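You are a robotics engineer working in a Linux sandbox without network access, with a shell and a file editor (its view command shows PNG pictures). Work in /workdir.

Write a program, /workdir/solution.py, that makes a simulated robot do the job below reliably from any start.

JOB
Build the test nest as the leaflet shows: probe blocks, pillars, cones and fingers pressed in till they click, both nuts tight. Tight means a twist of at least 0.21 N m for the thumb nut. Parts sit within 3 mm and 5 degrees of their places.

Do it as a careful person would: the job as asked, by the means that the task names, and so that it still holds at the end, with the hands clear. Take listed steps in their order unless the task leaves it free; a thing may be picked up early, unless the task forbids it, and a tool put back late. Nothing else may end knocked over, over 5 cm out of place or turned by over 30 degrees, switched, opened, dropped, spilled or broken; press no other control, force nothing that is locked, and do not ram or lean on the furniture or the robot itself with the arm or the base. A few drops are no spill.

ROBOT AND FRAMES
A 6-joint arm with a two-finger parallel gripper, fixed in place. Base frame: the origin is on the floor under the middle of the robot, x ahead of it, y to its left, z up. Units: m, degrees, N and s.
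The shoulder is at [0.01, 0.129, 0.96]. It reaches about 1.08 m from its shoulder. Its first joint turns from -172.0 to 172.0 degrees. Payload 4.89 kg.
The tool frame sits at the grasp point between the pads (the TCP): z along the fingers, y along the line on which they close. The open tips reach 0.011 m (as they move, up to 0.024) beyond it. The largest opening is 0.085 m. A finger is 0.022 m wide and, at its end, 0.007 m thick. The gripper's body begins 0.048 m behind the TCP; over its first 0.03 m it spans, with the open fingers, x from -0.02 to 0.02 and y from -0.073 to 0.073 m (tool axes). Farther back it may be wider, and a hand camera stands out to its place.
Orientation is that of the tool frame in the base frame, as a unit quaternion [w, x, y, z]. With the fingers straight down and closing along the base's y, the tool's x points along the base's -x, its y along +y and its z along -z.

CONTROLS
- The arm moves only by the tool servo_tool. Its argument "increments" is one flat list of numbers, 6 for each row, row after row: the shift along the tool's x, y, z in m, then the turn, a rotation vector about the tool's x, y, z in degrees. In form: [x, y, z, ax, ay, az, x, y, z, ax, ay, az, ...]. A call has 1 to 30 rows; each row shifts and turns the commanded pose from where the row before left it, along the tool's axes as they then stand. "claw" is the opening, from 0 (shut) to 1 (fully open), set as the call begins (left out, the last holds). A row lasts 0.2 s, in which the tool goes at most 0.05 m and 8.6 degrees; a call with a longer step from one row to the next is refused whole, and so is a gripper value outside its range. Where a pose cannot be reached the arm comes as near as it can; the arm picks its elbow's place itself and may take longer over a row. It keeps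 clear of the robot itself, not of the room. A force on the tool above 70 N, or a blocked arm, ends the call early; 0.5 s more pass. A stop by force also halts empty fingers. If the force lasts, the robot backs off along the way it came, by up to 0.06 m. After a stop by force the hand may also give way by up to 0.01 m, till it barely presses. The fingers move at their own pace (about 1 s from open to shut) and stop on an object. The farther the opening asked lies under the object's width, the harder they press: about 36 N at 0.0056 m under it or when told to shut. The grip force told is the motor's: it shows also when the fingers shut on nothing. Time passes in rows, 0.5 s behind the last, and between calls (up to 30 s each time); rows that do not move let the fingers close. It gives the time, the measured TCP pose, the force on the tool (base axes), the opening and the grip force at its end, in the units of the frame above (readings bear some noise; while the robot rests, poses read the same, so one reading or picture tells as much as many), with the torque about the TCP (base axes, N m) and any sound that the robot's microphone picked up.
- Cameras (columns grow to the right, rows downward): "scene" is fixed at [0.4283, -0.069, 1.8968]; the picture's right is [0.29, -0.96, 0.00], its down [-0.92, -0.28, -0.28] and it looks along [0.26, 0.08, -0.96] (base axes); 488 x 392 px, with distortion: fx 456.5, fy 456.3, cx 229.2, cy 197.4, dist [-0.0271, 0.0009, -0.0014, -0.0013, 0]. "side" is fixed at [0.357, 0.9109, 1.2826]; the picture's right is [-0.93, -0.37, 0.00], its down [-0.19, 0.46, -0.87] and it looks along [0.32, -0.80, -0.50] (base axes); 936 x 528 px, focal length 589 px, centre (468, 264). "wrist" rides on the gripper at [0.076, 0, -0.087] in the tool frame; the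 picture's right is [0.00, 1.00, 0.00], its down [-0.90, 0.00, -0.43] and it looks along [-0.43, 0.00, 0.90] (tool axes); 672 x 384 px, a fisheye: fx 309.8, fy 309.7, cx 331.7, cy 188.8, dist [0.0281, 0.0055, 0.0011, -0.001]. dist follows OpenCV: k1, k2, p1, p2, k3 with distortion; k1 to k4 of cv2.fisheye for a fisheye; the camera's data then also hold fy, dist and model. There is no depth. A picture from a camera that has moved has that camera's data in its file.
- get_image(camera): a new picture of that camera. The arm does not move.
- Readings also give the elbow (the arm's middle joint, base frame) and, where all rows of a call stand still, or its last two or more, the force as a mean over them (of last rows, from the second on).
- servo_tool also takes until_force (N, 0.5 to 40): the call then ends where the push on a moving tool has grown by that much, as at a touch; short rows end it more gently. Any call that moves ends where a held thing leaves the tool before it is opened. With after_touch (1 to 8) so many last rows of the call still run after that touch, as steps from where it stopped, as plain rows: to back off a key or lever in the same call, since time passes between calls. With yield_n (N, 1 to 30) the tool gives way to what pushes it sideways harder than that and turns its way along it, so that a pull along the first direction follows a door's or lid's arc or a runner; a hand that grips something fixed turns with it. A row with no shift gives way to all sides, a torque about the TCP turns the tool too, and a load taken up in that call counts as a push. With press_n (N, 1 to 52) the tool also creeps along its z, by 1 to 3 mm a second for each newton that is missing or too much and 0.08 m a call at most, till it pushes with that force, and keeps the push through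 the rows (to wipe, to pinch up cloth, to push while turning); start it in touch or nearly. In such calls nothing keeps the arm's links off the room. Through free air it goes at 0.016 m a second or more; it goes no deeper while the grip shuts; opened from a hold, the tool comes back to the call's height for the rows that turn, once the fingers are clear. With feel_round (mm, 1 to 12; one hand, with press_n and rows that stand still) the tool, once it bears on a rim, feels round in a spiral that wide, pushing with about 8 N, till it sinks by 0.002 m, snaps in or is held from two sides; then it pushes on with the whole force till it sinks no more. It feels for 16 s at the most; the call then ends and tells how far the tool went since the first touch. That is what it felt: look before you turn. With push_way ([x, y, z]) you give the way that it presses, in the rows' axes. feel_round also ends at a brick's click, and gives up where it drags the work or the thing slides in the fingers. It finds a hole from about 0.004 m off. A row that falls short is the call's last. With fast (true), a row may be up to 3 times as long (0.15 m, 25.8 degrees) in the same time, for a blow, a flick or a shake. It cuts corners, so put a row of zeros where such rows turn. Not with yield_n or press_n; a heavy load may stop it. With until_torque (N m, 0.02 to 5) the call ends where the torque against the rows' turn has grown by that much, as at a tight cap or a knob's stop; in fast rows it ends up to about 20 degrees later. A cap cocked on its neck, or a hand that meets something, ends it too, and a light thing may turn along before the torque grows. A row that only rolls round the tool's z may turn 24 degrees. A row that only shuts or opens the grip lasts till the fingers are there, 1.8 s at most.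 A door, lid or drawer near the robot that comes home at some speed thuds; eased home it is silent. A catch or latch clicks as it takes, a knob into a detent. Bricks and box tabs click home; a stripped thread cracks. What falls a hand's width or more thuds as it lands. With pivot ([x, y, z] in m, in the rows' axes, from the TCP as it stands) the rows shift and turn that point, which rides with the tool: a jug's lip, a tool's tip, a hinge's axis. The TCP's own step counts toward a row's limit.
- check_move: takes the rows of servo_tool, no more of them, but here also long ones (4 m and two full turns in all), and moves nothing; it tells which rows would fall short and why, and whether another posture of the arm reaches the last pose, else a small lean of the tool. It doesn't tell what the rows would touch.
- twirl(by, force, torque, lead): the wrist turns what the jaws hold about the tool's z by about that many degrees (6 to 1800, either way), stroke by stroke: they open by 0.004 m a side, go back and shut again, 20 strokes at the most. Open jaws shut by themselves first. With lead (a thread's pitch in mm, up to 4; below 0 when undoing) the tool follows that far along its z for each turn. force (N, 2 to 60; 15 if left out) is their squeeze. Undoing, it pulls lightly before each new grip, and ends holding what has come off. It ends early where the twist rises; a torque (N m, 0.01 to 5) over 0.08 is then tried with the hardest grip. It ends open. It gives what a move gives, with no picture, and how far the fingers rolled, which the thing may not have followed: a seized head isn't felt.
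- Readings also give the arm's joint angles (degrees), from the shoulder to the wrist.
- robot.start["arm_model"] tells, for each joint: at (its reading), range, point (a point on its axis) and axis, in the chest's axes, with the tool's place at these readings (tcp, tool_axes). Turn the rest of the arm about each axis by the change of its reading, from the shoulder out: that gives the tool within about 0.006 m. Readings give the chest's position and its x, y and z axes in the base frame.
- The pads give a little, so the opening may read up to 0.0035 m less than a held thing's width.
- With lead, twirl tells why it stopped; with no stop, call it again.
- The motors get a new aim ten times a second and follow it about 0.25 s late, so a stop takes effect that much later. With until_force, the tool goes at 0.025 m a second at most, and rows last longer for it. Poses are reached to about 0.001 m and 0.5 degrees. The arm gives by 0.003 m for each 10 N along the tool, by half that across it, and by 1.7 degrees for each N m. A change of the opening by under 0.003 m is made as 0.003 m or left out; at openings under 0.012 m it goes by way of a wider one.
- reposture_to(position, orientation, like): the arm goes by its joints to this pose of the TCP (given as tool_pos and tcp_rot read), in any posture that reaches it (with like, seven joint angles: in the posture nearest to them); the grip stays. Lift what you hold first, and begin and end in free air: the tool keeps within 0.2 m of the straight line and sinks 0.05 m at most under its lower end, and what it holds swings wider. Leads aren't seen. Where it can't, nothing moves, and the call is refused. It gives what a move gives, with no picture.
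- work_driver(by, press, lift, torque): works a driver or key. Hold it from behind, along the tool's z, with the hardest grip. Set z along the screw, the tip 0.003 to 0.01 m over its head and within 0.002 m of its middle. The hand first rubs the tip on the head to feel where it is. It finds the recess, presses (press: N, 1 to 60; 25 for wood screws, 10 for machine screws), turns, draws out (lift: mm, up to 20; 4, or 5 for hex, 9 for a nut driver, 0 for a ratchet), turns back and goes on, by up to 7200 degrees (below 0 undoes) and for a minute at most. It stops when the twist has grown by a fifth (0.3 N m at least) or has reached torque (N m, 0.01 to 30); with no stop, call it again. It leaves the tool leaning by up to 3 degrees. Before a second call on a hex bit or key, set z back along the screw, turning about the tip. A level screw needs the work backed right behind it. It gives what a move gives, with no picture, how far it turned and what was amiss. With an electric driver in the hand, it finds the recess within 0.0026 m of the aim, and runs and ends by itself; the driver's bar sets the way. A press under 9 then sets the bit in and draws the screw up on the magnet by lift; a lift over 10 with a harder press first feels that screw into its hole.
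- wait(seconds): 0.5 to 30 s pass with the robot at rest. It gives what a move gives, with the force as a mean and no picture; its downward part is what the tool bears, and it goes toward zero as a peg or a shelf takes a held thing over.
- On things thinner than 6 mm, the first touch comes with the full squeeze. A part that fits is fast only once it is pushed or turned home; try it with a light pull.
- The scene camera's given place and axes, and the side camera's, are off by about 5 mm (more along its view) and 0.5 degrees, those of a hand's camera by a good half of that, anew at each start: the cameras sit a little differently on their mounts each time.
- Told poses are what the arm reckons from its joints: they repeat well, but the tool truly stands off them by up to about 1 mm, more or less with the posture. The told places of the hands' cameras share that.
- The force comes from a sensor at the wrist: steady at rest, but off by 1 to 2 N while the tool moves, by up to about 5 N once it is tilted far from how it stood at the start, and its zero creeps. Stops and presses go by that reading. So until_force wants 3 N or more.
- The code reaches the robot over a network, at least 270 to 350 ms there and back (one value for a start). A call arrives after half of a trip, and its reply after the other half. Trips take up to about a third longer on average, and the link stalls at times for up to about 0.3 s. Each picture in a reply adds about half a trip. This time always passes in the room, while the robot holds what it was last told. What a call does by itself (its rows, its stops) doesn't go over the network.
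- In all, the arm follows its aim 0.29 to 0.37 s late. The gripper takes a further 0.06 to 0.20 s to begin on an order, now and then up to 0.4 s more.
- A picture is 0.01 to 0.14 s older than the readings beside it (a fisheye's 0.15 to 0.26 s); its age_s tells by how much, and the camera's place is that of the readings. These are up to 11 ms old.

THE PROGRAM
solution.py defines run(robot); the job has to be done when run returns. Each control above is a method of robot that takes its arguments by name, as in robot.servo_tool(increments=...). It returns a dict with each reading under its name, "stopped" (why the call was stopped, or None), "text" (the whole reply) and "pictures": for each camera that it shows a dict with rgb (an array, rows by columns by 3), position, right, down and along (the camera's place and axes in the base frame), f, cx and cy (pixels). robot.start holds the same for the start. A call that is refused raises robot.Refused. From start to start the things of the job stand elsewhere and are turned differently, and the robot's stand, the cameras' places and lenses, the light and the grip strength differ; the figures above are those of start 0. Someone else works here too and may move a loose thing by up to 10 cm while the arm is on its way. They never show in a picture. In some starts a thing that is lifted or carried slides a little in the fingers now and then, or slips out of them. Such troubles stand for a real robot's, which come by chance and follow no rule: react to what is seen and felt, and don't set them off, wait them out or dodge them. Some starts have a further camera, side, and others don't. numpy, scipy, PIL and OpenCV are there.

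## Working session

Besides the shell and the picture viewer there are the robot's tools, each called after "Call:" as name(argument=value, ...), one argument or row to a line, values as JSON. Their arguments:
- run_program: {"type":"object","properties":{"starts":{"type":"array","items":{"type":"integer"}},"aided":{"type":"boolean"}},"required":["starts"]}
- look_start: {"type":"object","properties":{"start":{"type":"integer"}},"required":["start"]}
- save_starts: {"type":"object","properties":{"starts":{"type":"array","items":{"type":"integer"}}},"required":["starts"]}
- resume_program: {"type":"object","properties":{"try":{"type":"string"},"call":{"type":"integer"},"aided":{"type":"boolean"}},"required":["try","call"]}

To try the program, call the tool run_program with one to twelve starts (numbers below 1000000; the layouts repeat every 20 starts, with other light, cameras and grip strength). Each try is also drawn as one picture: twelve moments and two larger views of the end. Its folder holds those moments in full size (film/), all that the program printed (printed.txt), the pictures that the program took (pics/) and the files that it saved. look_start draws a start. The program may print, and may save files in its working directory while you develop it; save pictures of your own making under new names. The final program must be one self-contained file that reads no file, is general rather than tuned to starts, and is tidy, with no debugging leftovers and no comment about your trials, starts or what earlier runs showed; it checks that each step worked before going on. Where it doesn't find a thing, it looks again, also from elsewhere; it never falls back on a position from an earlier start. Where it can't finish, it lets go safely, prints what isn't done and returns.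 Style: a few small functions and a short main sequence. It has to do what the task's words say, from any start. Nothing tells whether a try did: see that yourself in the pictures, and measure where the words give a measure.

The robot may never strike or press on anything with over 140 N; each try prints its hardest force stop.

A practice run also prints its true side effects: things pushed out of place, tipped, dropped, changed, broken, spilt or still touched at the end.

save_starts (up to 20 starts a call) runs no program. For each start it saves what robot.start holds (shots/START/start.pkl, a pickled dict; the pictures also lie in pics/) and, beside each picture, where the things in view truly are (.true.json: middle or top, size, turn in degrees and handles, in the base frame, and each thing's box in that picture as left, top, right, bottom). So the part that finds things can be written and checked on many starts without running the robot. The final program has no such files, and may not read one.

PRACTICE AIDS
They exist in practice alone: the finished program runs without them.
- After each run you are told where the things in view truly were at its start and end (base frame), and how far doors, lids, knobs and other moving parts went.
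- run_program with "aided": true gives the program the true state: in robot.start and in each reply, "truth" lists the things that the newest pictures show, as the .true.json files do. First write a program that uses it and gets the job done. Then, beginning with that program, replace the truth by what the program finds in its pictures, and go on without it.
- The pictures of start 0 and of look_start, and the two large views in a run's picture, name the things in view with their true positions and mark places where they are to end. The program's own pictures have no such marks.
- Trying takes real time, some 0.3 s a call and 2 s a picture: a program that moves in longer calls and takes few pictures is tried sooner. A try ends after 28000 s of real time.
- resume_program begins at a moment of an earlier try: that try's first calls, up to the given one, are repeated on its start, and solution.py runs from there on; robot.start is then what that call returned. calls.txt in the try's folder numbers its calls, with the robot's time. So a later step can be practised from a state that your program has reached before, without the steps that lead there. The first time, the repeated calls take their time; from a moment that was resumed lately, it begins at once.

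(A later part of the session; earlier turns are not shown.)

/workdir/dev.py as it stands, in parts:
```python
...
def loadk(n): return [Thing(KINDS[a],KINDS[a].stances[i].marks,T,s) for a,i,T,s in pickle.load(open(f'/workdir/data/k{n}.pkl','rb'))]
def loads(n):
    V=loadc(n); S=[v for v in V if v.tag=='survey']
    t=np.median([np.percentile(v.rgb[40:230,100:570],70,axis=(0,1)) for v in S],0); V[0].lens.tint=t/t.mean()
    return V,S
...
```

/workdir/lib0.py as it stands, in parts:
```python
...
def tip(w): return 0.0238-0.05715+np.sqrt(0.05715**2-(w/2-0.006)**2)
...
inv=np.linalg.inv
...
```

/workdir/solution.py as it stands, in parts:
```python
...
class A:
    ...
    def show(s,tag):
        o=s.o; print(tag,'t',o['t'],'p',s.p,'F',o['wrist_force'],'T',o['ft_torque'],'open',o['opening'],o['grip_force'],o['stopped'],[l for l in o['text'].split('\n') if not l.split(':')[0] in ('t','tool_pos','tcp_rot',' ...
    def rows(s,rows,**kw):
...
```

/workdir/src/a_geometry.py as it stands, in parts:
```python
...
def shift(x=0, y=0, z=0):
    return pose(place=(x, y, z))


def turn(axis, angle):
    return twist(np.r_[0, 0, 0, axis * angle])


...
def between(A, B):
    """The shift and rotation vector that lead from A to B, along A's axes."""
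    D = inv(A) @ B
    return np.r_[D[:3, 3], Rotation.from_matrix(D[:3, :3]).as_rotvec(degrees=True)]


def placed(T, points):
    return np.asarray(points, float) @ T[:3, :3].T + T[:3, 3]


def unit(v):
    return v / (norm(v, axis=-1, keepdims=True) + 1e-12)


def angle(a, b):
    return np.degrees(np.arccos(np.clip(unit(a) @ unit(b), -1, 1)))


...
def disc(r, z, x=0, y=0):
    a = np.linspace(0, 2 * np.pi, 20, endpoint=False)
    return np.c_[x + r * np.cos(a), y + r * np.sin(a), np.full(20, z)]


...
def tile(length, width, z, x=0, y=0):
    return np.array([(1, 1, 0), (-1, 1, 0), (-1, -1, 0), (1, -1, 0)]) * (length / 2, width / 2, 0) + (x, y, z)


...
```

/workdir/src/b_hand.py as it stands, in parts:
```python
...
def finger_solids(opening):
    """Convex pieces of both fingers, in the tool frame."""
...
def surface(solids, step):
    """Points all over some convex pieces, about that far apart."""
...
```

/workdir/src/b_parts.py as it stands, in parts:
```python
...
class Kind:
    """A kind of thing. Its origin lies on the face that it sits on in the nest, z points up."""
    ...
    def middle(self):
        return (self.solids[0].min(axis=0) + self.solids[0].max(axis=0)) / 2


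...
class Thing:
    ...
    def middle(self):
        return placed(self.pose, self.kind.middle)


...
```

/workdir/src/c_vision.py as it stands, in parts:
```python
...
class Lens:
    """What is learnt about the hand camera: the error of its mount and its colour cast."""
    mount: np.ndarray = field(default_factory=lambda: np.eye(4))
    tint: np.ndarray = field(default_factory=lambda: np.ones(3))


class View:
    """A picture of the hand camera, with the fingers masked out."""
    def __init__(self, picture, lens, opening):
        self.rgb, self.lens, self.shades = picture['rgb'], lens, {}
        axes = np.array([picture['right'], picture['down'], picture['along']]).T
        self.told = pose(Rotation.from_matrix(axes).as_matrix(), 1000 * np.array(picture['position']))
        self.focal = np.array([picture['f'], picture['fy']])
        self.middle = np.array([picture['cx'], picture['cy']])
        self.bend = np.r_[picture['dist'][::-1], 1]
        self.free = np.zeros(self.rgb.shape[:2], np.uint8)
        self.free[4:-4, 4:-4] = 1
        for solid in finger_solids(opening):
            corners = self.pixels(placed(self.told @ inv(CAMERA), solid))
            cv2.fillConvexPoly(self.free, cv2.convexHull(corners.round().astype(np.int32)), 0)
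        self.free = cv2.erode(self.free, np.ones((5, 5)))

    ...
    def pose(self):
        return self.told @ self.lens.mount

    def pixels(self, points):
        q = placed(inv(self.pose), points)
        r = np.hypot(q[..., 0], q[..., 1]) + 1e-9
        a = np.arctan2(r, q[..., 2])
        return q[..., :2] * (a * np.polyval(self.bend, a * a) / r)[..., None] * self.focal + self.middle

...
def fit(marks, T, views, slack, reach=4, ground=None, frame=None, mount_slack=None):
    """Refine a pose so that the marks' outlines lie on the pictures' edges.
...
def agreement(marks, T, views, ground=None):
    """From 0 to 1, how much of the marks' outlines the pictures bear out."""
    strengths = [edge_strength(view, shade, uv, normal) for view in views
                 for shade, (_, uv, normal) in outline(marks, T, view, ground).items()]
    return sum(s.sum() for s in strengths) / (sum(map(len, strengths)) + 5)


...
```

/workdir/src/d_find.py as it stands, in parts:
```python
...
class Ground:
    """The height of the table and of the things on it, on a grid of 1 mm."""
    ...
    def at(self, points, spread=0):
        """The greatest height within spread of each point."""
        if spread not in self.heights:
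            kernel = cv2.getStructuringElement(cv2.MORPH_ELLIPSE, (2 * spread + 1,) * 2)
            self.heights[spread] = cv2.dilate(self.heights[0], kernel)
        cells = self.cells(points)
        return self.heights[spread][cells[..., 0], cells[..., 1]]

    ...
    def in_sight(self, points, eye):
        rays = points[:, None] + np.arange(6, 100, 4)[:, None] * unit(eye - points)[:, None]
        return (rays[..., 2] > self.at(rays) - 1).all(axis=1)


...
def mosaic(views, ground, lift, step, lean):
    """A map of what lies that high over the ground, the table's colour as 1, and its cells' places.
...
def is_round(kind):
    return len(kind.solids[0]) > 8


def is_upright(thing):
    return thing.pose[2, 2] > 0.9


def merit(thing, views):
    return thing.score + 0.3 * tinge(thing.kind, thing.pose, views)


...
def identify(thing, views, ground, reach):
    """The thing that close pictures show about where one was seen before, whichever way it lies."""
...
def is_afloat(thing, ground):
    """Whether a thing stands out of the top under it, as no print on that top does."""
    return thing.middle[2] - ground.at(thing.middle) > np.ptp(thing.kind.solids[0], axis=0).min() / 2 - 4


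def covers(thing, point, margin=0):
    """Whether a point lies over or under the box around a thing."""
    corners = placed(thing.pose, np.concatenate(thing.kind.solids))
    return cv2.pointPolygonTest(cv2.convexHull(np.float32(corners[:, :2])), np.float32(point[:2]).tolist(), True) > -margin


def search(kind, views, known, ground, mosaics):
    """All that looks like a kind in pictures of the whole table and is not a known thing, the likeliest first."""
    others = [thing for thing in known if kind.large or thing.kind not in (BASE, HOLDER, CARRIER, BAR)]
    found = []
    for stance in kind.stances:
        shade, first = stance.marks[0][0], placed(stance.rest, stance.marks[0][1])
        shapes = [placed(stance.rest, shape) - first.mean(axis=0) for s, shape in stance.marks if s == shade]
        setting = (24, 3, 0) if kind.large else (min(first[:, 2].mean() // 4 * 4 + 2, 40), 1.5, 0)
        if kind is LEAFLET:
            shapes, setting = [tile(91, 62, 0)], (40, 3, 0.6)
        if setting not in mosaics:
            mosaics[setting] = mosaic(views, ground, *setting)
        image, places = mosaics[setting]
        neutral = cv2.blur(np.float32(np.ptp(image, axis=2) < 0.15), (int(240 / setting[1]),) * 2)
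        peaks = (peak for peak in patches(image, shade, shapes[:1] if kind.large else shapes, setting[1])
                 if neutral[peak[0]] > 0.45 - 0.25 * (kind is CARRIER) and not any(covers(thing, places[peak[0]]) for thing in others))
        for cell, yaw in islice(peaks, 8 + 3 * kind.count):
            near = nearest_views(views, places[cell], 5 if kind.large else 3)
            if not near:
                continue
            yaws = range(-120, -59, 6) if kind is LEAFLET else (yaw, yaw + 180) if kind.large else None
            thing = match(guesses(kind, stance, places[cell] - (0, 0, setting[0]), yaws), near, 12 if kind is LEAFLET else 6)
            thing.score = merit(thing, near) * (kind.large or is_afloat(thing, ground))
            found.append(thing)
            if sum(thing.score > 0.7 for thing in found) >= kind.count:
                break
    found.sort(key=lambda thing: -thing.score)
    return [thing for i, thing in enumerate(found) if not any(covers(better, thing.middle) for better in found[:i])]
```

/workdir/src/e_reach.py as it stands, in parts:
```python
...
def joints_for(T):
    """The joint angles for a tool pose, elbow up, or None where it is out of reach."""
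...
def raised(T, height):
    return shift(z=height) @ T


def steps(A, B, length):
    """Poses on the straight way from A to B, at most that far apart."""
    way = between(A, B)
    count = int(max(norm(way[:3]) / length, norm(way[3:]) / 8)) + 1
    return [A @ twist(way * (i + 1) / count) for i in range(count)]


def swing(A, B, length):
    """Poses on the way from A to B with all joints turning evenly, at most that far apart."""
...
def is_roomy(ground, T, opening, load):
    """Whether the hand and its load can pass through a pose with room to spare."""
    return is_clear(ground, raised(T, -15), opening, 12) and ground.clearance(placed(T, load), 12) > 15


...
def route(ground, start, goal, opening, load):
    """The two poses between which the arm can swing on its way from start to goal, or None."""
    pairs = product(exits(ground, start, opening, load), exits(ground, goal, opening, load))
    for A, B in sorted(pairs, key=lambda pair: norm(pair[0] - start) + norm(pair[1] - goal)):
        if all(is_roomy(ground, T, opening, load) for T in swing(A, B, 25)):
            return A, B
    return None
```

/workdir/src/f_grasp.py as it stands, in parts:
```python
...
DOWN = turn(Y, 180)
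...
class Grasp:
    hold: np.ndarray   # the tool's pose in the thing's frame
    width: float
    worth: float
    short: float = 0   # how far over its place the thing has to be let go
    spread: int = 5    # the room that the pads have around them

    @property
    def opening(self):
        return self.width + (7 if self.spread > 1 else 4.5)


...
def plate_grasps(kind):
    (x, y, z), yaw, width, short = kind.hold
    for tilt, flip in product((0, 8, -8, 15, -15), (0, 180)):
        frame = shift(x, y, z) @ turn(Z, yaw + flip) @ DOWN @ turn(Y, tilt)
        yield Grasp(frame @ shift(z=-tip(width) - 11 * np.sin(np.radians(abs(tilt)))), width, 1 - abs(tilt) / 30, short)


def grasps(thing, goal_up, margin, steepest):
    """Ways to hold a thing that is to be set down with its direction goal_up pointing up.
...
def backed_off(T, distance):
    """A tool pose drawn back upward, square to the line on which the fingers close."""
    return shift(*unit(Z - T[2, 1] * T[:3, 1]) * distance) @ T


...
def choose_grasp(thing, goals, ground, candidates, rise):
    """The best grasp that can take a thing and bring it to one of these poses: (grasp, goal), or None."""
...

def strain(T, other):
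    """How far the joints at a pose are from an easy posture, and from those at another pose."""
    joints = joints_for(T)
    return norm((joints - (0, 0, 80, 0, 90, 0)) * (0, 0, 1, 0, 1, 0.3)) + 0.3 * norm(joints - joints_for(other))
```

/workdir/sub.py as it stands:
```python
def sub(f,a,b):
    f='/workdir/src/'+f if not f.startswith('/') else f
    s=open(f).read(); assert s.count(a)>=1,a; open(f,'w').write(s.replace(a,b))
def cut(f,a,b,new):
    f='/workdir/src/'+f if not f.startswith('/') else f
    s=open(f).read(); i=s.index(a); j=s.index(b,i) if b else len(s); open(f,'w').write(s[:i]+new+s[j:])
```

View /workdir/v/a.jpg

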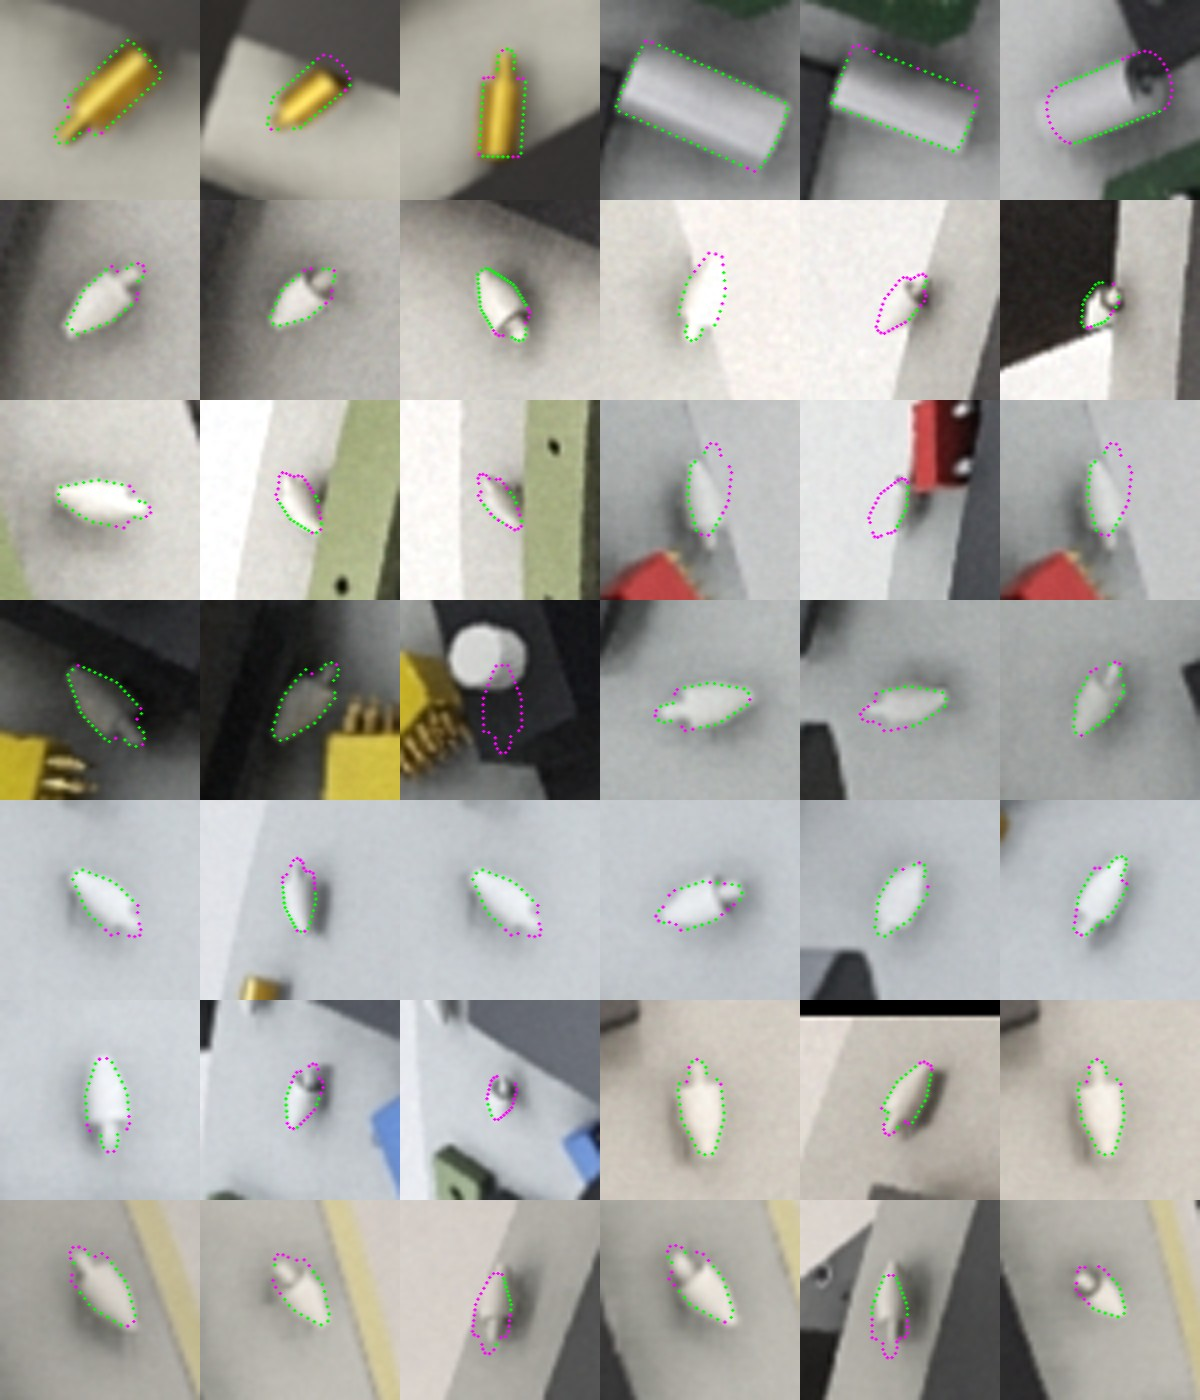

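```bash
cd /workdir; cat > src/g_arm.py <<'EOF'


# ------------------------------------------------------------------ moving the arm

class Setback(Exception):
    """Something went otherwise than planned."""


class Arm:
    def __init__(self, robot):
        self.robot = robot
        self.read(robot.start)

    def read(self, reply):
        w, x, y, z = reply['tcp_rot']
        self.pose = pose(Rotation.from_quat([x, y, z, w]).as_matrix(), 1000 * np.array(reply['tool_pos']))
        self.opening, self.stopped, self.text = 1000 * reply['opening'], reply['stopped'], reply['text']
        self.force = np.array(reply['wrist_force'])

    def call(self, control, **arguments):
        try:
            self.read(getattr(self.robot, control)(**arguments))
        except self.robot.Refused as refusal:
            raise Setback(f'{control} was refused: {refusal}')

    def follow(self, poses, **options):
        """Pass through these poses. Tells whether the arm got to the end without a stop."""
        rows = [between(A, B) / (1000, 1000, 1000, 1, 1, 1) for A, B in zip([self.pose] + poses, poses)]
        for i in range(0, len(rows), 30):
            self.call('servo_tool', increments=np.ravel(rows[i:i + 30]).tolist(), **options)
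            if self.stopped:
                return False
        return True

    def travel(self, poses):
        if not self.follow(poses):
            raise Setback(f'the arm was stopped on its way: {self.stopped}')

    def move(self, T):
        self.travel(steps(self.pose, T, 40))

    def settle(self, T):
        """Come to a pose in free air as exactly as the arm can."""
        for _ in range(3):
            error = between(self.pose, T)
            if norm(error[:3]) > 0.3 or norm(error[3:]) > 0.25:
                self.move(T)

    def feel_to(self, T, force=5):
        """Move gently to a pose, or until something is touched. Tells whether something was."""
        return not self.follow(steps(self.pose, T, 3), until_force=force)

    def press(self, force, feel=4):
        """Press straight down, feeling round for the hole. Tells whether it clicked."""
        self.call('servo_tool', increments=[0.0] * 12, press_n=force, push_way=(-self.pose[2, :3]).tolist(),
                  **({'feel_round': feel} if feel else {}))
        return 'snap' in self.text or 'click' in self.text

    def grip(self, opening):
        self.call('servo_tool', increments=[0.0] * 6, claw=min(opening / 85, 1))
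EOF
cat > src/h_cell.py <<'EOF'


# ------------------------------------------------------------------ knowing where things are

LARGE_KINDS = (HOLDER, BASE, CARRIER, BOARD, LEAFLET, BAR)
SMALL_KINDS = (RED, BLUE, NUT, YELLOW, PILLAR, FINGER, SLEEVE, CONE)
UNSEEN = Thing(Kind('all that may stand there', [box(900, 1600, 0, 125, 700), np.r_[
    tile(400, 1600, 0, 960), tile(250, 1600, 260, 1035)]], []), [], shift(z=TABLE))
NO_LOAD = np.zeros((1, 3))


def camera_poses(target, distance):
    """Tool poses that turn the camera on a point, in groups from straight above to well aslant."""
    bearing = np.degrees(np.arctan2(target[1], target[0]))
    for lean, sides in ((0, (0,)), (12, (0,)), (24, (0, 60, -60)), (36, (0, 60, -60))):
        yield [shift(*target) @ turn(Z, bearing + side) @ turn(Y, -lean) @ turn(Z, yaw) @ DOWN @ turn(Y, 17)
               @ pose(CAMERA[:3, :3]) @ turn(X, 8) @ shift(z=-distance) @ inv(CAMERA)
               for side in sides for yaw in range(0, 360, 30)]


def dark_clutter(views, things):
    """Points on the rests and trays that stand among the known things."""
    image, places = mosaic(views, Ground([]), 14, 3, 0)
    dark = ndimage.binary_opening(image.max(axis=2) < 0.55, np.ones((3, 3)))
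    return places[dark & (Ground(things).at(places, 15) < TABLE + 1)]


class Cell:
    """The arm, its camera, and what is known of the things on the table."""

    def __init__(self, robot):
        self.arm, self.lens = Arm(robot), Lens()
        self.things, self.hints, self.clutter = [UNSEEN], [], ()
        self.held = None  # the thing in the hand, its pose in the tool's frame

    def one(self, kind):
        return next(thing for thing in self.things if thing.kind is kind)

    def ground(self, without=None):
        return Ground([thing for thing in self.things if thing is not without], self.clutter)

    def tops(self, without=None):
        """The ground that small things may rest on."""
        return Ground([thing for thing in self.things if thing.kind.large and thing.kind is not LEAFLET
                       and thing is not without])

    def go(self, goal, ground):
        """Bring the tool to a pose by a way that clears everything."""
        arm, held = self.arm, self.held
        load = placed(held.pose, surface(held.kind.solids, 10)) if held else NO_LOAD
        turns = route(ground, arm.pose, goal, arm.opening, load)
        if turns is None:
            raise Setback('no free way leads there')
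        poses = steps(arm.pose, turns[0], 40) + swing(*turns, 47) + steps(turns[1], goal, 30)
        arm.travel([B for A, B in zip([arm.pose] + poses, poses) if not np.allclose(A, B)] + [goal])

    def picture(self):
        view = View(self.arm.robot.get_image(camera='wrist')['pictures']['wrist'], self.lens, self.arm.opening)
        return view

    def look(self, target, distance, ground, sides=(0,)):
        """Pictures of a point from as nearly above as the arm can, moved sideways by each of sides."""
        arm = self.arm
        for group in camera_poses(target, distance):
            for T in sorted(filter(in_reach, group), key=lambda T: strain(T, arm.pose, 1)):
                stops = [T @ shift(y=side) for side in sides]
                if all(is_roomy(ground, U, arm.opening, NO_LOAD)
                       and ground.in_sight(target[None] + 12 * Z, placed(U, CAMERA[:3, 3]))[0] for U in stops):
                    views = []
                    for U in stops:
                        self.go(U, ground)
                        views.append(self.picture())
                    return views
        return self.look(target, distance + 40, ground, sides) if distance < 400 else []

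    def scan(self, stagger):
        """Pictures of the whole table."""
        self.arm.grip(0)
        ground, views = Ground(self.things + [replace(UNSEEN, pose=raised(UNSEEN.pose, 0))] * (not stagger)), []
        for row, x in enumerate((450, 630, 810)):
            for y in range(-520, 560, 210)[::1 if row % 2 == (self.arm.pose[1, 3] > 0 and not views) else -1]:
                views += self.look(np.array([x + stagger / 2, y + stagger, TABLE]), 330, ground)
        tint = np.median([np.percentile(view.rgb[40:230, 100:570], 70, axis=(0, 1)) for view in views], axis=0)
        self.lens.tint = tint / tint.mean()
        return views

    def take_stock(self, views, kinds):
        """Find all loose things of these kinds anew in pictures of the whole table."""
        self.things = [thing for thing in self.things if thing.seated or thing.kind not in kinds + (UNSEEN.kind,)]
        self.hints = [hint for hint in self.hints if hint.kind not in kinds]
        ground, mosaics = Ground([]) if kinds[0].large else self.tops(), {}
        for kind in kinds:
            missing = kind.count - sum(thing.kind is kind for thing in self.things)
            found = search(kind, views, self.things, ground, mosaics)[:missing + 4] if missing else []
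            sure = [thing for thing in found[:missing] if thing.score > 0.42]
            self.things += sure
            self.hints += [thing for thing in found[len(sure):] if thing.score > 0.25]

    def survey(self, stagger=0):
        views = self.scan(stagger)
        self.take_stock(views, LARGE_KINDS)
        if not {BASE, HOLDER, LEAFLET} <= {thing.kind for thing in self.things}:
            self.things.append(UNSEEN)
            raise Setback('the base, the holder and the leaflet were not all found')
        if not self.lens.calibrated:
            self.calibrate()
            self.take_stock(views, LARGE_KINDS)
        self.take_stock(views, SMALL_KINDS)
        self.clutter = dark_clutter(views, self.things)

    def calibrate(self):
        """Learn how the camera sits on its mount, from pictures of the base taken from all sides."""
        base, ground, views = self.one(BASE), self.ground(), []
        above = [T for group in islice(camera_poses(base.middle, 280), 2) for T in group[::3]
                 if is_roomy(ground, T, self.arm.opening, NO_LOAD)]
        for T in sorted(above, key=lambda T: joints_for(T)[5]):
            self.go(T, ground)
            views.append(self.picture())
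        body, holes = base.marks[:1], base.marks[1:]
        T = fit(body, base.pose, views, (10, 10, 0, 0, 0, 5), 10, mount_slack=(3, 3, 0, 0.1, 0.1, 0.1))
        for reach, slack in ((4, (3, 3, 0, 0, 0, 1)), (2, (3, 3, 1, 0, 0, 1))):
            T = fit(holes, T, views, slack, reach, mount_slack=(3, 3, 3, 0.4, 0.4, 0.4))
        if agreement(holes, T, views) < 0.5:
            self.lens.mount = np.eye(4)
            raise Setback('the holes of the base were not made out')
        self.lens.calibrated = True

    def inspect(self, thing):
        """Look closely where a thing was seen. Gives the thing as it is now, or None if it is gone."""
        large = thing.kind.large
        self.arm.grip(0)
        views = self.look(thing.middle, 240 if large else 175, self.ground(), (-45, 45) if large else (-35, 35))
        self.things = [other for other in self.things if other is not thing]
        self.hints = [hint for hint in self.hints if hint is not thing]
        if not views:
            return None
        tops = self.tops()
        found = identify(thing, views, tops, 9)
        if found.score < 0.5:
            nearby = search(thing.kind, views, self.things, Ground([]) if large else tops, {})[:2]
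            found = max([found] + [identify(other, views, tops, 3) for other in nearby], key=lambda other: other.score)
        if found.score < 0.42 or any(is_same_place(found, other) for other in self.things):
            return None
        for i, other in enumerate(self.things):
            if not other.kind.large and not other.seated and norm(other.middle - found.middle) < 70:
                fresh = identify(other, views, tops, 4.5)
                self.things[i] = fresh if fresh.score > 0.55 and not is_same_place(fresh, found) else other
        self.things.append(found)
        return found

    def loose(self, kind):
        """Loose things of a kind as they were last seen, the handiest first, and then what else may be one."""
        things = [thing for thing in self.things if thing.kind is kind and not thing.seated]
        things.sort(key=lambda thing: -thing.score - is_upright(thing))
        return things, [hint for hint in self.hints if hint.kind is kind]
EOF
cat > src/i_handle.py <<'EOF'


# ------------------------------------------------------------------ handling a part

RACK = {RED: [shift(-75, 30) @ turn(Z, 90)], BLUE: [shift(-5, 30)], YELLOW: [shift(70, 30)],
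        PILLAR: [shift(*p) for p in PILLAR_RACK], CONE: [shift(*p) for p in CONE_RACK]}
FREE_SPOTS = [shift(x, y) for y in (-70, -5) for x in (50, 0, -50)]
ROD_TOP = 98


@dataclass
class Move:
    thing: Thing
    grasp: Grasp
    host: Thing        # what it is put on
    goal: np.ndarray   # its pose there, in the host's frame
    rise: float        # how far over that pose it hangs free
    finish: callable


def turnings(kind):
    return [turn(Z, yaw) for yaw in (range(0, 360, 15) if is_round(kind) else (0,) if kind.hold else (0, 180))]


def entry(kind, seat):
    """How far over its seat a part begins to engage."""
    return ROD_TOP - seat[2, 3] + 25 * 0 if kind in (CARRIER, SLEEVE, BAR, NUT) else 20 if kind is BOARD else kind.peg_length


def plan(cell, thing, host, goals, goal_up, margin, steepest, rise, finish):
    ground, kind = cell.ground(thing), thing.kind
    candidates = plate_grasps(kind) if kind.hold else grasps(thing, goal_up, margin, steepest)
    choice = choose_grasp(thing, [host.pose @ goal for goal in goals], ground, list(candidates), rise)
    return choice and Move(thing, choice[0], host, inv(host.pose) @ choice[1], rise, finish)


def vacant(cell, thing, spots, room):
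    """Those places on the holder that have nothing near them."""
    holder, ground = cell.one(HOLDER), cell.ground(thing)
    return [spot for spot in spots if ground.at(placed(holder.pose @ spot, disc(room, 0)), 15).max() < holder.pose[2, 3] + 3
            and norm(placed(holder.pose @ spot, (0, 0, 0))[:2] - thing.middle[:2]) > 5]


def plan_fitting(cell, thing, host, seat):
    """The move that takes an upright part to its seat."""
    kind = thing.kind
    if thing.pose[2, 2] < 0.8:
        return None
    steepest = angle(thing.pose[:3, 2], Z) + (0.5 if kind is NUT else 21)
    finish = press_in if kind.pegs else screw_on if kind is NUT else lower_on
    return plan(cell, thing, host, [seat @ R for R in turnings(kind)], Z, 2.5, steepest, entry(kind, seat) + 14, finish)


def plan_standing(cell, thing):
    """The move that stands a part up on the holder."""
    kind = thing.kind
    spots = vacant(cell, thing, RACK.get(kind, FREE_SPOTS), 10)
    goals = [spot @ R for spot in spots[:2] for R in turnings(kind)]
    return plan(cell, thing, cell.one(HOLDER), goals, Z, min(1.5 - 0.6 * kind.peg_length, 1), 65, kind.peg_length + 14, set_down)


def plan_laying(cell, thing):
    """The move that lays a part on the holder, well turned for standing it up."""
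    kind, holder, up = thing.kind, cell.one(HOLDER), thing.pose[2, :3]
    side = unit(up * (1, 1, 0)) if is_round(kind) else Y * np.sign(up[1])
    lying = np.array([np.cross(side, -Z) * -1, -Z, side])
    lying[0] = np.cross(lying[1], lying[2])
    rest = pose(lying, -lying @ kind.middle + Z * np.ptp(kind.solids[0] @ side) / 2)
    goals = [spot @ turn(Z, yaw) @ rest for spot in vacant(cell, thing, FREE_SPOTS, 15)[:2] for yaw in (0, 30, -30, 60, -60)]
    return plan(cell, thing, holder, goals, side, 0.5, 55, 25, set_down)


def pick(cell, move):
    """Take a thing as planned and lift it clear."""
    arm, thing, grasp = cell.arm, move.thing, move.grasp
    T = thing.pose @ grasp.hold
    arm.grip(grasp.opening)
    cell.go(backed_off(T, 50), cell.ground())
    arm.settle(backed_off(T, 30))
    if arm.feel_to(T):
        short = arm.pose[2, 3] - T[2, 3]
        arm.move(backed_off(arm.pose, 1 if short < 2.5 else 40))
        if short >= 2.5:
            raise Setback(f'the fingers met something {short:.0f} mm short of the {thing.kind.name}')
    arm.grip(0)
    if not -4.5 < arm.opening - grasp.width < 2:
        missed = arm.opening
        arm.grip(grasp.opening)
        arm.move(backed_off(arm.pose, 50))
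        raise Setback(f'the fingers shut to {missed:.1f} mm on the {thing.kind.name}')
    in_hand = inv(arm.pose) @ thing.pose
    in_hand[1, 3] = inv(grasp.hold)[1, 3]
    cell.things.remove(thing)
    cell.held = replace(thing, pose=in_hand)
    arm.move(raised(arm.pose, 50))


def aim(cell, move):
    """Hang the held thing over its goal and look at both. Gives the tool's pose for that goal."""
    arm, held, host, ground = cell.arm, cell.held, move.host, cell.ground()
    cell.go(raised(host.pose @ move.goal @ inv(held.pose), move.rise), ground)
    if arm.opening < move.grasp.width - 6:
        raise Setback(f'the {held.kind.name} has slipped out')
    view = cell.picture()
    T = arm.pose @ held.pose
    slack = (1.5, 0.3, 1.5, 0.5, 4, 0.5) if not held.kind.large else (2, 1, 2, 4, 3, 1)
    T = fit(held.marks, T, [view], slack, 6, frame=arm.pose @ shift(z=tip(arm.opening) - 5))
    held.pose, held.score = inv(arm.pose) @ T, agreement(held.marks, T, [view])
    view.hide(held.kind.solids, T)
    host.pose = fit(host.marks[1:], host.pose, [view], (1, 1, 0.5, 0, 0, 0.2), 4, ground)
    host.score = agreement(host.marks, host.pose, [view], ground)
    return host.pose @ move.goal @ inv(held.pose)


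def let_go(cell, move, T, seated):
    """Open the fingers, note that the held thing is at pose T, and draw the hand up."""
    cell.arm.grip(move.grasp.opening)
    cell.things.append(replace(cell.held, pose=T, seated=seated, score=1))
    cell.held = None
    cell.arm.move(backed_off(cell.arm.pose, 45))


def set_down(cell, move):
    arm, depth = cell.arm, move.rise - 14 if move.goal[2, 2] > 0.9 else 0
    T = aim(cell, move)
    arm.settle(raised(T, depth + 4))
    arm.feel_to(raised(T, move.grasp.short - 1), 4)
    if depth and arm.pose[2, 3] - T[2, 3] > (depth + move.grasp.short) / 2:
        arm.press(10)
    let_go(cell, move, move.host.pose @ move.goal, False)
    return False


def press_in(cell, move):
    arm = cell.arm
    for _ in range(3):
        T = aim(cell, move)
        arm.settle(raised(T, move.rise - 11))
        if arm.press(25):
            let_go(cell, move, move.host.pose @ move.goal, True)
            return True
        arm.move(raised(arm.pose, move.rise))
    raise Setback(f'the {move.thing.kind.name} did not click')


def lower_on(cell, move):
    arm = cell.arm
    T = aim(cell, move)
    arm.settle(raised(T, move.rise - 10))
    for _ in range(4):
        arm.feel_to(raised(T, move.grasp.short - 1), 5)
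        if arm.pose[2, 3] - T[2, 3] < move.grasp.short + 2.5:
            let_go(cell, move, move.host.pose @ move.goal, True)
            return True
        arm.press(10)
        T[:2, 3] = arm.pose[:2, 3]
    raise Setback(f'the {move.thing.kind.name} did not go down')


def screw_on(cell, move):
    raise Setback('todo')
EOF
cat > src/z_main.py <<'EOF'


# ------------------------------------------------------------------ the job

STEPS = ([(RED, BASE, shift(-40, 18) @ turn(Z, 90)), (YELLOW, BASE, shift(34, 22)), (BLUE, BASE, shift(0, -28))]
         + [(PILLAR, BASE, shift(*p)) for p in PILLAR_HOLES] + [(CARRIER, BASE, shift(z=25))]
         + [(CONE, CARRIER, shift(*p, 8)) for p in CONE_HOLES] + [(BOARD, CARRIER, shift(z=8))]
         + [(SLEEVE, BASE, shift(*p, 33)) for p in RODS] + [(BAR, BASE, shift(z=73))]
         + [(NUT, BASE, shift(*p, 85)) for p in RODS] + [(FINGER, BAR, shift(*p, 12)) for p in FINGER_HOLES])


def next_move(cell, kind, host, seat):
    things, hints = cell.loose(kind)
    for thing in filter(None, map(cell.inspect, things + hints)):
        move = plan_fitting(cell, thing, cell.one(host), seat) or plan_standing(cell, thing) or plan_laying(cell, thing)
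        if move:
            return move
    raise Setback(f'no {kind.name} can be taken')


def install(cell, kind, host, seat):
    for _ in range(6):
        try:
            move = next_move(cell, kind, host, seat)
            pick(cell, move)
            if move.finish(cell, move):
                return
        except Setback as setback:
            print(setback)
            if cell.held:
                raise
    raise Setback('gave up')


def run(robot):
    cell = Cell(robot)
    cell.survey()
    for step in STEPS:
        install(cell, *step)
EOF
python - <<'EOF'
exec(open('/workdir/sub.py').read())
sub('c_vision.py',"""    tint: np.ndarray = field(default_factory=lambda: np.ones(3))
""","""    tint: np.ndarray = field(default_factory=lambda: np.ones(3))
    calibrated: bool = False
""")
cut('c_vision.py',"        for solid in finger_solids(opening):","    @property\n    def pose","""        self.hide(finger_solids(opening), self.told @ inv(CAMERA))

    def hide(self, solids, T):
        \"\"\"Mask out what some solids at a pose cover.\"\"\"
        for solid in solids:
            hull = cv2.convexHull(self.pixels(placed(T, solid)).round().astype(np.int32))
            cv2.fillConvexPoly(self.free, hull, 0)
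            cv2.polylines(self.free, [hull], True, 0, 4)

""")
sub('d_find.py',"> np.ptp(thing.kind.solids[0], axis=0).min() / 2 - 4","> 2")
sub('d_find.py',"def search(","""def is_same_place(thing, other):
    return not other.kind.large and norm(thing.middle - other.middle) < 10


def search(""")
sub('d_find.py',"""            thing.score = merit(thing, near) * (kind.large or is_afloat(thing, ground))
""","""            thing.score = merit(thing, near) * plausibility(thing, known, ground)
""")
sub('d_find.py',"def search(","""def plausibility(thing, known, ground):
    \"\"\"From 0 to 1: a small thing is hardly a print on a top, a known thing again, or the edge of a large one.\"\"\"
    if thing.kind.large:
        return 1
    if not is_afloat(thing, ground) or any(covers(other, thing.middle, 3) for other in known if other.kind is FINGER):
        return 0
    return 0.7 if any(covers(other, thing.middle, 3) for other in known if other.kind in (BASE, CARRIER, BAR)) else 1


def search(""")
sub('f_grasp.py',"def strain(T, other):","def strain(T, other, travel=0.3):")
sub('f_grasp.py',"+ 0.3 * norm(joints - joints_for(other))","+ travel * norm(joints - joints_for(other))")
EOF
python - <<'EOF'
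exec(open('/workdir/dev.py').read())
for g in camera_poses(np.array([600,0,740.]),200):
    T=g[0]; C=T@CAMERA; print(T[:3,2],T[:3,3],C[:3,3],placed(inv(C),(600,0,740)))
EOF
```

```text
[-0.42  0.   -0.91] [630.55   0.   829.03] [598.44   0.   940.  ] [  0.   0. 200.]
[-0.22  0.   -0.97] [611.37   0.   833.44] [556.89   0.   935.3 ] [  0.   0. 200.]
[-0.02  0.   -1.  ] [591.7    0.   833.76] [517.22   0.   922.07] [  0.   0. 200.]
[ 0.19  0.   -0.98] [572.38   0.   829.98] [481.18   0.   900.88] [  0.  -0. 200.]
```

```bash
cd /workdir; head -20 runs/008_start10/calls.txt; ls runs/008_start10 runs/008_start10/pics | head -30
python - <<'EOF'
exec(open('/workdir/sub.py').read())
cut('h_cell.py',"        yield [shift(*target)","def dark_clutter","""        yield [shift(*target) @ turn(Z, bearing + side) @ turn(Y, -lean) @ turn(Z, yaw) @ turn(X, 180)
               @ shift(z=-distance) @ turn(X, -8) @ inv(CAMERA) for side in sides for yaw in range(0, 360, 30)]


""")
cut('h_cell.py',"        ground, views = Ground(self.things +","        tint =","""        ground, views, way = Ground(self.things + [UNSEEN]), [], -1 if self.arm.pose[1, 3] > 0 else 1
        for x in (450, 630, 810):
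            for y in range(-520, 560, 210)[::way]:
                views += self.look(np.array([x + stagger / 2, y + stagger, TABLE]), 330, ground)
            way = -way
""")
sub('h_cell.py',"""        view = View(self.arm.robot.get_image(camera='wrist')['pictures']['wrist'], self.lens, self.arm.opening)
        return view
""","""        return View(self.arm.robot.get_image(camera='wrist')['pictures']['wrist'], self.lens, self.arm.opening)
""")
sub('h_cell.py',"self.things, self.hints, self.clutter = [UNSEEN], [], ()","self.things, self.hints, self.clutter = [], [], ()")
sub('h_cell.py',"kinds + (UNSEEN.kind,)]","kinds]")
sub('h_cell.py',"            self.things.append(UNSEEN)\n","")
EOF
cat > harness.py <<'EOF'


# ================= dev harness
import sys, pickle, time, base64, traceback
np.set_printoptions(precision=1, suppress=True, linewidth=200)
_KINDS = {k.name: k for k in LARGE_KINDS + SMALL_KINDS}
_S = dict(calls=0, pics=0, t=0, step=-1)
_STD = ('t','tool_pos','tcp_rot','wrist_force','ft_torque','opening','grip_force','joint angles','elbow','chest position','chest axes',"joints allow a turn about the tool's z of")
def _ser(ts): return [(t.kind.name, [s.marks is t.marks for s in t.kind.stances].index(True), t.pose, float(t.score), t.seated) for t in ts]
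def _des(L): return [Thing(_KINDS[a], _KINDS[a].stances[i].marks, T, s, se) for a, i, T, s, se in L]
def _d(t): return 'None' if t is None else '%s %s tilt%.0f yaw%.0f sc%.2f' % (t.kind.name, t.middle, angle(t.pose[:3, 2], Z), np.degrees(np.arctan2(*t.pose[1::-1, 0 if is_upright(t) else 2])), t.score)
class _Robot:
    def __init__(s, r): s.r = r; s.start = r.start; s.Refused = r.Refused
    def __getattr__(s, name):
        def f(**kw):
            _S['calls'] += 1
            o = getattr(s.r, name)(**kw)
            if name == 'get_image':
                _S['pics'] += 1; return o
            _S['t'] = o['t']
            extra = [l for l in o['text'].split('\n') if l.split(':')[0] not in _STD]
            k = {a: b for a, b in kw.items() if a not in ('increments', 'push_way')}
            if 'claw' in k: k['claw'] = round(k['claw'] * 85, 1)
            print('   %s c%d t%.0f n%d %s p%s F%s M%s o%.1f %s %s' % ('.' if not k and not extra else '-', _S['calls'], o['t'], len(kw.get('increments', ())) // 6, k or '', 1000 * np.array(o['tool_pos']), o['wrist_force'], o['ft_torque'], 1000 * o['opening'], o['stopped'] or '', ' | '.join(extra)))
            return o
        return f
def _wrap(owner, name, after):
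    f = getattr(owner, name) if owner else globals()[name]
    def g(*a, **k):
        r = f(*a, **k); after(r, *a, **k); return r
    setattr(owner, name, g) if owner else globals().__setitem__(name, g)
_LOG = []
def _state(cell): return dict(things=_ser(cell.things), hints=_ser(cell.hints), clutter=np.float32(cell.clutter), mount=cell.lens.mount, tint=cell.lens.tint)
def _pic(v, cell):
    v.n = _S['pics']; pickle.dump(dict(rgb=v.rgb, told=v.told, focal=v.focal, middle=v.middle, bend=v.bend, free=np.packbits(v.free), state={k: x for k, x in _state(cell).items() if k != 'clutter'}, held=_ser([cell.held]) if cell.held else None, tool=cell.arm.pose, opening=cell.arm.opening), open('p%d.pkl' % v.n, 'wb'))
_wrap(Cell, 'picture', _pic)
_wrap(Cell, 'inspect', lambda r, cell, t: (print('  inspect p%d' % _S['pics'], _d(t), '->', _d(r)), pickle.dump(_ser([r] if r else []), open('r%d.pkl' % _S['pics'], 'wb'))))
_wrap(Cell, 'survey', lambda r, cell, *a: print('  survey p%d mount' % _S['pics'], between(np.eye(4), cell.lens.mount), *['\n    ' + _d(t) for t in cell.things], '\n    hints', [(t.kind.name, round(float(t.score), 2)) for t in cell.hints]))
_wrap(None, 'next_move', lambda m, *a: print('  move', m.thing.kind.name, m.finish.__name__, 'goal', m.goal[:3, 3], 'up%.1f' % m.goal[2, 2], 'w%.0f worth%.2f short%.1f spread%d' % (m.grasp.width, m.grasp.worth, m.grasp.short, m.grasp.spread), 'pick tilt%.0f cam%.1f' % (angle((m.thing.pose @ m.grasp.hold)[:3, 2], -Z), (m.thing.pose @ m.grasp.hold)[2, 0]), 'slant%.0f' % angle((m.goal @ m.grasp.hold)[:3, 2], -Z), 'at', (m.thing.pose @ m.grasp.hold)[:3, 3]))
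_aim = aim
def aim(cell, move, *a):
    h0, b0 = cell.held.pose, move.host.pose
    T = _aim(cell, move, *a); F = shift(z=tip(cell.arm.opening) - 5)
    print('  aim p%d held' % _S['pics'], between(F, cell.held.pose @ inv(h0) @ F), 'sc%.2f' % cell.held.score, 'host', between(b0, move.host.pose), 'sc%.2f' % move.host.score, 'T', T[:3, 3])
    pickle.dump(_ser([replace(cell.held, pose=cell.arm.pose @ cell.held.pose), move.host]), open('r%d.pkl' % _S['pics'], 'wb'))
    return T
_install = install
def install(cell, kind, *a):
    _S['step'] += 1
    if _S['step'] < _FROM: return
    if _S['step'] >= _TO: raise KeyboardInterrupt
    print('STEP %d %s c%d t%.0f real%.0f cpu%.0f' % (_S['step'], kind.name, _S['calls'], _S['t'], time.time() - _S['t0'], time.process_time()))
    pickle.dump((_state(cell), _S['calls'], _S['pics']), open('state%d.pkl' % _S['step'], 'wb'))
    return _install(cell, kind, *a)
if _STATE:
    _survey = Cell.survey
    def _load(cell, *a):
        st, _S['calls'], _ = pickle.loads(base64.b64decode(_STATE))
        cell.things, cell.hints, cell.clutter = _des(st['things']), _des(st['hints']), st['clutter']
        cell.lens.mount, cell.lens.tint, cell.lens.calibrated = st['mount'], st['tint'], True
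        Cell.survey = _survey
    Cell.survey = _load
_run = run
def run(robot):
    out = sys.stdout; sys.stdout = open('out.txt', 'w', buffering=1); _S['t0'] = time.time(); end = 'end'
    try:
        _run(_Robot(robot))
    except KeyboardInterrupt:
        pass
    except Exception as e:
        traceback.print_exc(file=sys.stdout); end = repr(e)
    print('END step %d t%.0f real%.0f cpu%.0f %s' % (_S['step'], _S['t'], time.time() - _S['t0'], time.process_time(), end))
    sys.stdout = out; print('step', _S['step'], end)
EOF
cat > build.py <<'EOF'
"""build.py final | dev [to] | resume RUN STEP [to]"""
import sys,glob,base64,pickle
src=''.join(open(f).read() for f in sorted(glob.glob('/workdir/src/*.py')))
a=sys.argv[1:]
if a[0]!='final':
    state,fr=None,0
    if a[0]=='resume':
        raw=open(f'/workdir/runs/{a[1]}/state{a[2]}.pkl','rb').read(); state=base64.b64encode(raw).decode(); fr=int(a[2]); print('call',pickle.loads(raw)[1]); a=a[2:]
    src+=f'\n_STATE,_FROM,_TO={state!r},{fr},{int(a[1]) if len(a)>1 else 99}\n'+open('/workdir/harness.py').read()
compile(src,'s','exec'); open('/workdir/solution.py','w').write(src)
EOF
cat > t16.py <<'EOF'
# offline chain planning
exec(open('dev.py').read()); exec(open('src/z_main.py').read())
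class C(Cell):
    def __init__(s,K): s.things=K; s.hints=[]; s.clutter=(); s.held=None
for n in map(int,sys.argv[1:]):
    K=[t for t in loadk(n+100) if t.score>.56 and not(t.kind is BAR and n in(11,13,19)) and not (t.kind is CONE and t.middle[2]>756)]; c=C(K); c.clutter=dark_clutter(loads(n)[1],K); print(n,end=': '); t0=time.time()
    for kind,host,seat in STEPS:
        if not c.loose(kind)[0] or not any(t.kind is host for t in K): continue
        s=''
        for i in range(4):
            for t in c.loose(kind)[0]:
                m=plan_fitting(c,t,c.one(host),seat) or plan_standing(c,t) or plan_laying(c,t)
                if m: break
            if not m: s+='X'; break
            s+={set_down:'s' if m.goal[2,2]>.9 else 'l'}.get(m.finish,'')+('e' if abs(m.grasp.hold[2,1])>.9 else '')+('(%.1f/%d)'%(m.grasp.worth,m.grasp.spread) if m.grasp.worth<.45 else '')
            t.pose=m.host.pose@m.goal
            if m.finish is not set_down: break
        t.pose=c.one(host).pose@seat; t.seated=True
        if s not in('','s'): print(kind.name[:3]+':'+s,end=' ')
    print('%.0fs'%(time.time()-t0),flush=True)
EOF
export OMP_NUM_THREADS=1 OPENBLAS_NUM_THREADS=1; (python t16.py 0 1 2 3 4 5 6 7 8 9 > o1.txt 2>&1 &  python t16.py 10 11 12 13 14 15 16 17 18 19 > o2.txt 2>&1; wait); cat o1.txt o2.txt
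```

```text
1 1.3 s servo_tool
2 3.2 s servo_tool
3 3.5 s get_image
4 5.3 s servo_tool
5 5.6 s get_image
6 7.5 s servo_tool
7 7.8 s get_image
8 9.5 s servo_tool
9 9.8 s get_image
10 11.6 s servo_tool
11 11.9 s get_image
12 13.8 s servo_tool
13 14.2 s get_image
14 16.2 s servo_tool
15 16.5 s get_image
16 18.9 s servo_tool
17 19.2 s get_image
18 20.9 s servo_tool
19 21.2 s get_image
20 23.1 s servo_tool
runs/008_start10:
calls.txt
film
film.png
log.pkl
out.txt
pics
printed.txt
solution.py

runs/008_start10/pics:
000_scene.json
000_scene.png
000_side.json
000_side.png
000_wrist.json
000_wrist.png
003_wrist.json
003_wrist.png
006_wrist.json
006_wrist.png
008_wrist.json
008_wrist.png
010_wrist.json
010_wrist.png
013_wrist.json
013_wrist.png
015_wrist.json
015_wrist.png
017_wrist.json
0: red:les yel:ls pil:les pil:X pil:le(0.3/1)s con:llll con:llll con:llll con:llll 20s
1: blu:les pil:les pil:ls con:llll con:llll con:llll 13s
2: yel:ls pil:les pil:s(-0.2/1) pil:ls con:lelll con:llll con:llll con:llll 15s
3: red:ls yel:ls pil:les pil:ls pil:X con:llll con:llll con:llll 16s
4: red:ls yel:ls blu:ls pil:ls pil:les pil:le(0.3/1)s con:llll 12s
5: yel:ls pil:les pil:ls pil:les con:llll con:llll con:llll con:llll 15s
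6: red:ls pil:les pil:s(-0.2/1) con:llll con:llll con:llll 12s
7: red:ls yel:ls blu:s(0.3/5) pil:ls pil:ls pil:ls pil:les con:llll con:le(0.1/1)lll con:llll 14s
8: red:s(0.2/1) yel:ls pil:ls pil:ls pil:s(0.3/5) pil:s(0.4/1) con:lelll con:llll con:lelll con:llll 14s
9: pil:s(0.3/3) pil:s(0.1/1) con:llll con:lelll con:llll con:X thu:(0.4/5) 11s
10: yel:les pil:l(-0.1/1)s pil:ls con:llll con:llll con:X 14s
11: blu:ls pil:s(0.3/5) pil:l(0.1/1)s pil:les pil:ls con:lelll con:llll con:llll con:llll 16s
12: red:ls yel:ls pil:ls pil:les con:llll con:llll con:llll thu:(0.4/5) 12s
13: con:lelll con:llll 3s
14: pil:s(0.2/5) pil:s(0.3/3) con:llll con:llll con:llll con:llll 12s
15: yel:ls blu:s(0.4/1) pil:ls pil:ls pil:le(0.3/1)s con:lelll con:llll con:llll thu:(0.4/1) 15s
16: yel:s(0.4/1) pil:s(0.3/5) pil:les con:llll con:llll con:llll con:llll thu:(0.4/5) 13s
17: yel:ls blu:ls pil:ls pil:les con:llll con:llll con:llll con:llll 15s
18: red:ls pil:s(0.1/1) pil:ls con:llll con:llll con:llll con:llll pre:lelelele thu:(0.4/5) 15s
19: pil:ls pil:les con:llll con:llll 9s
```

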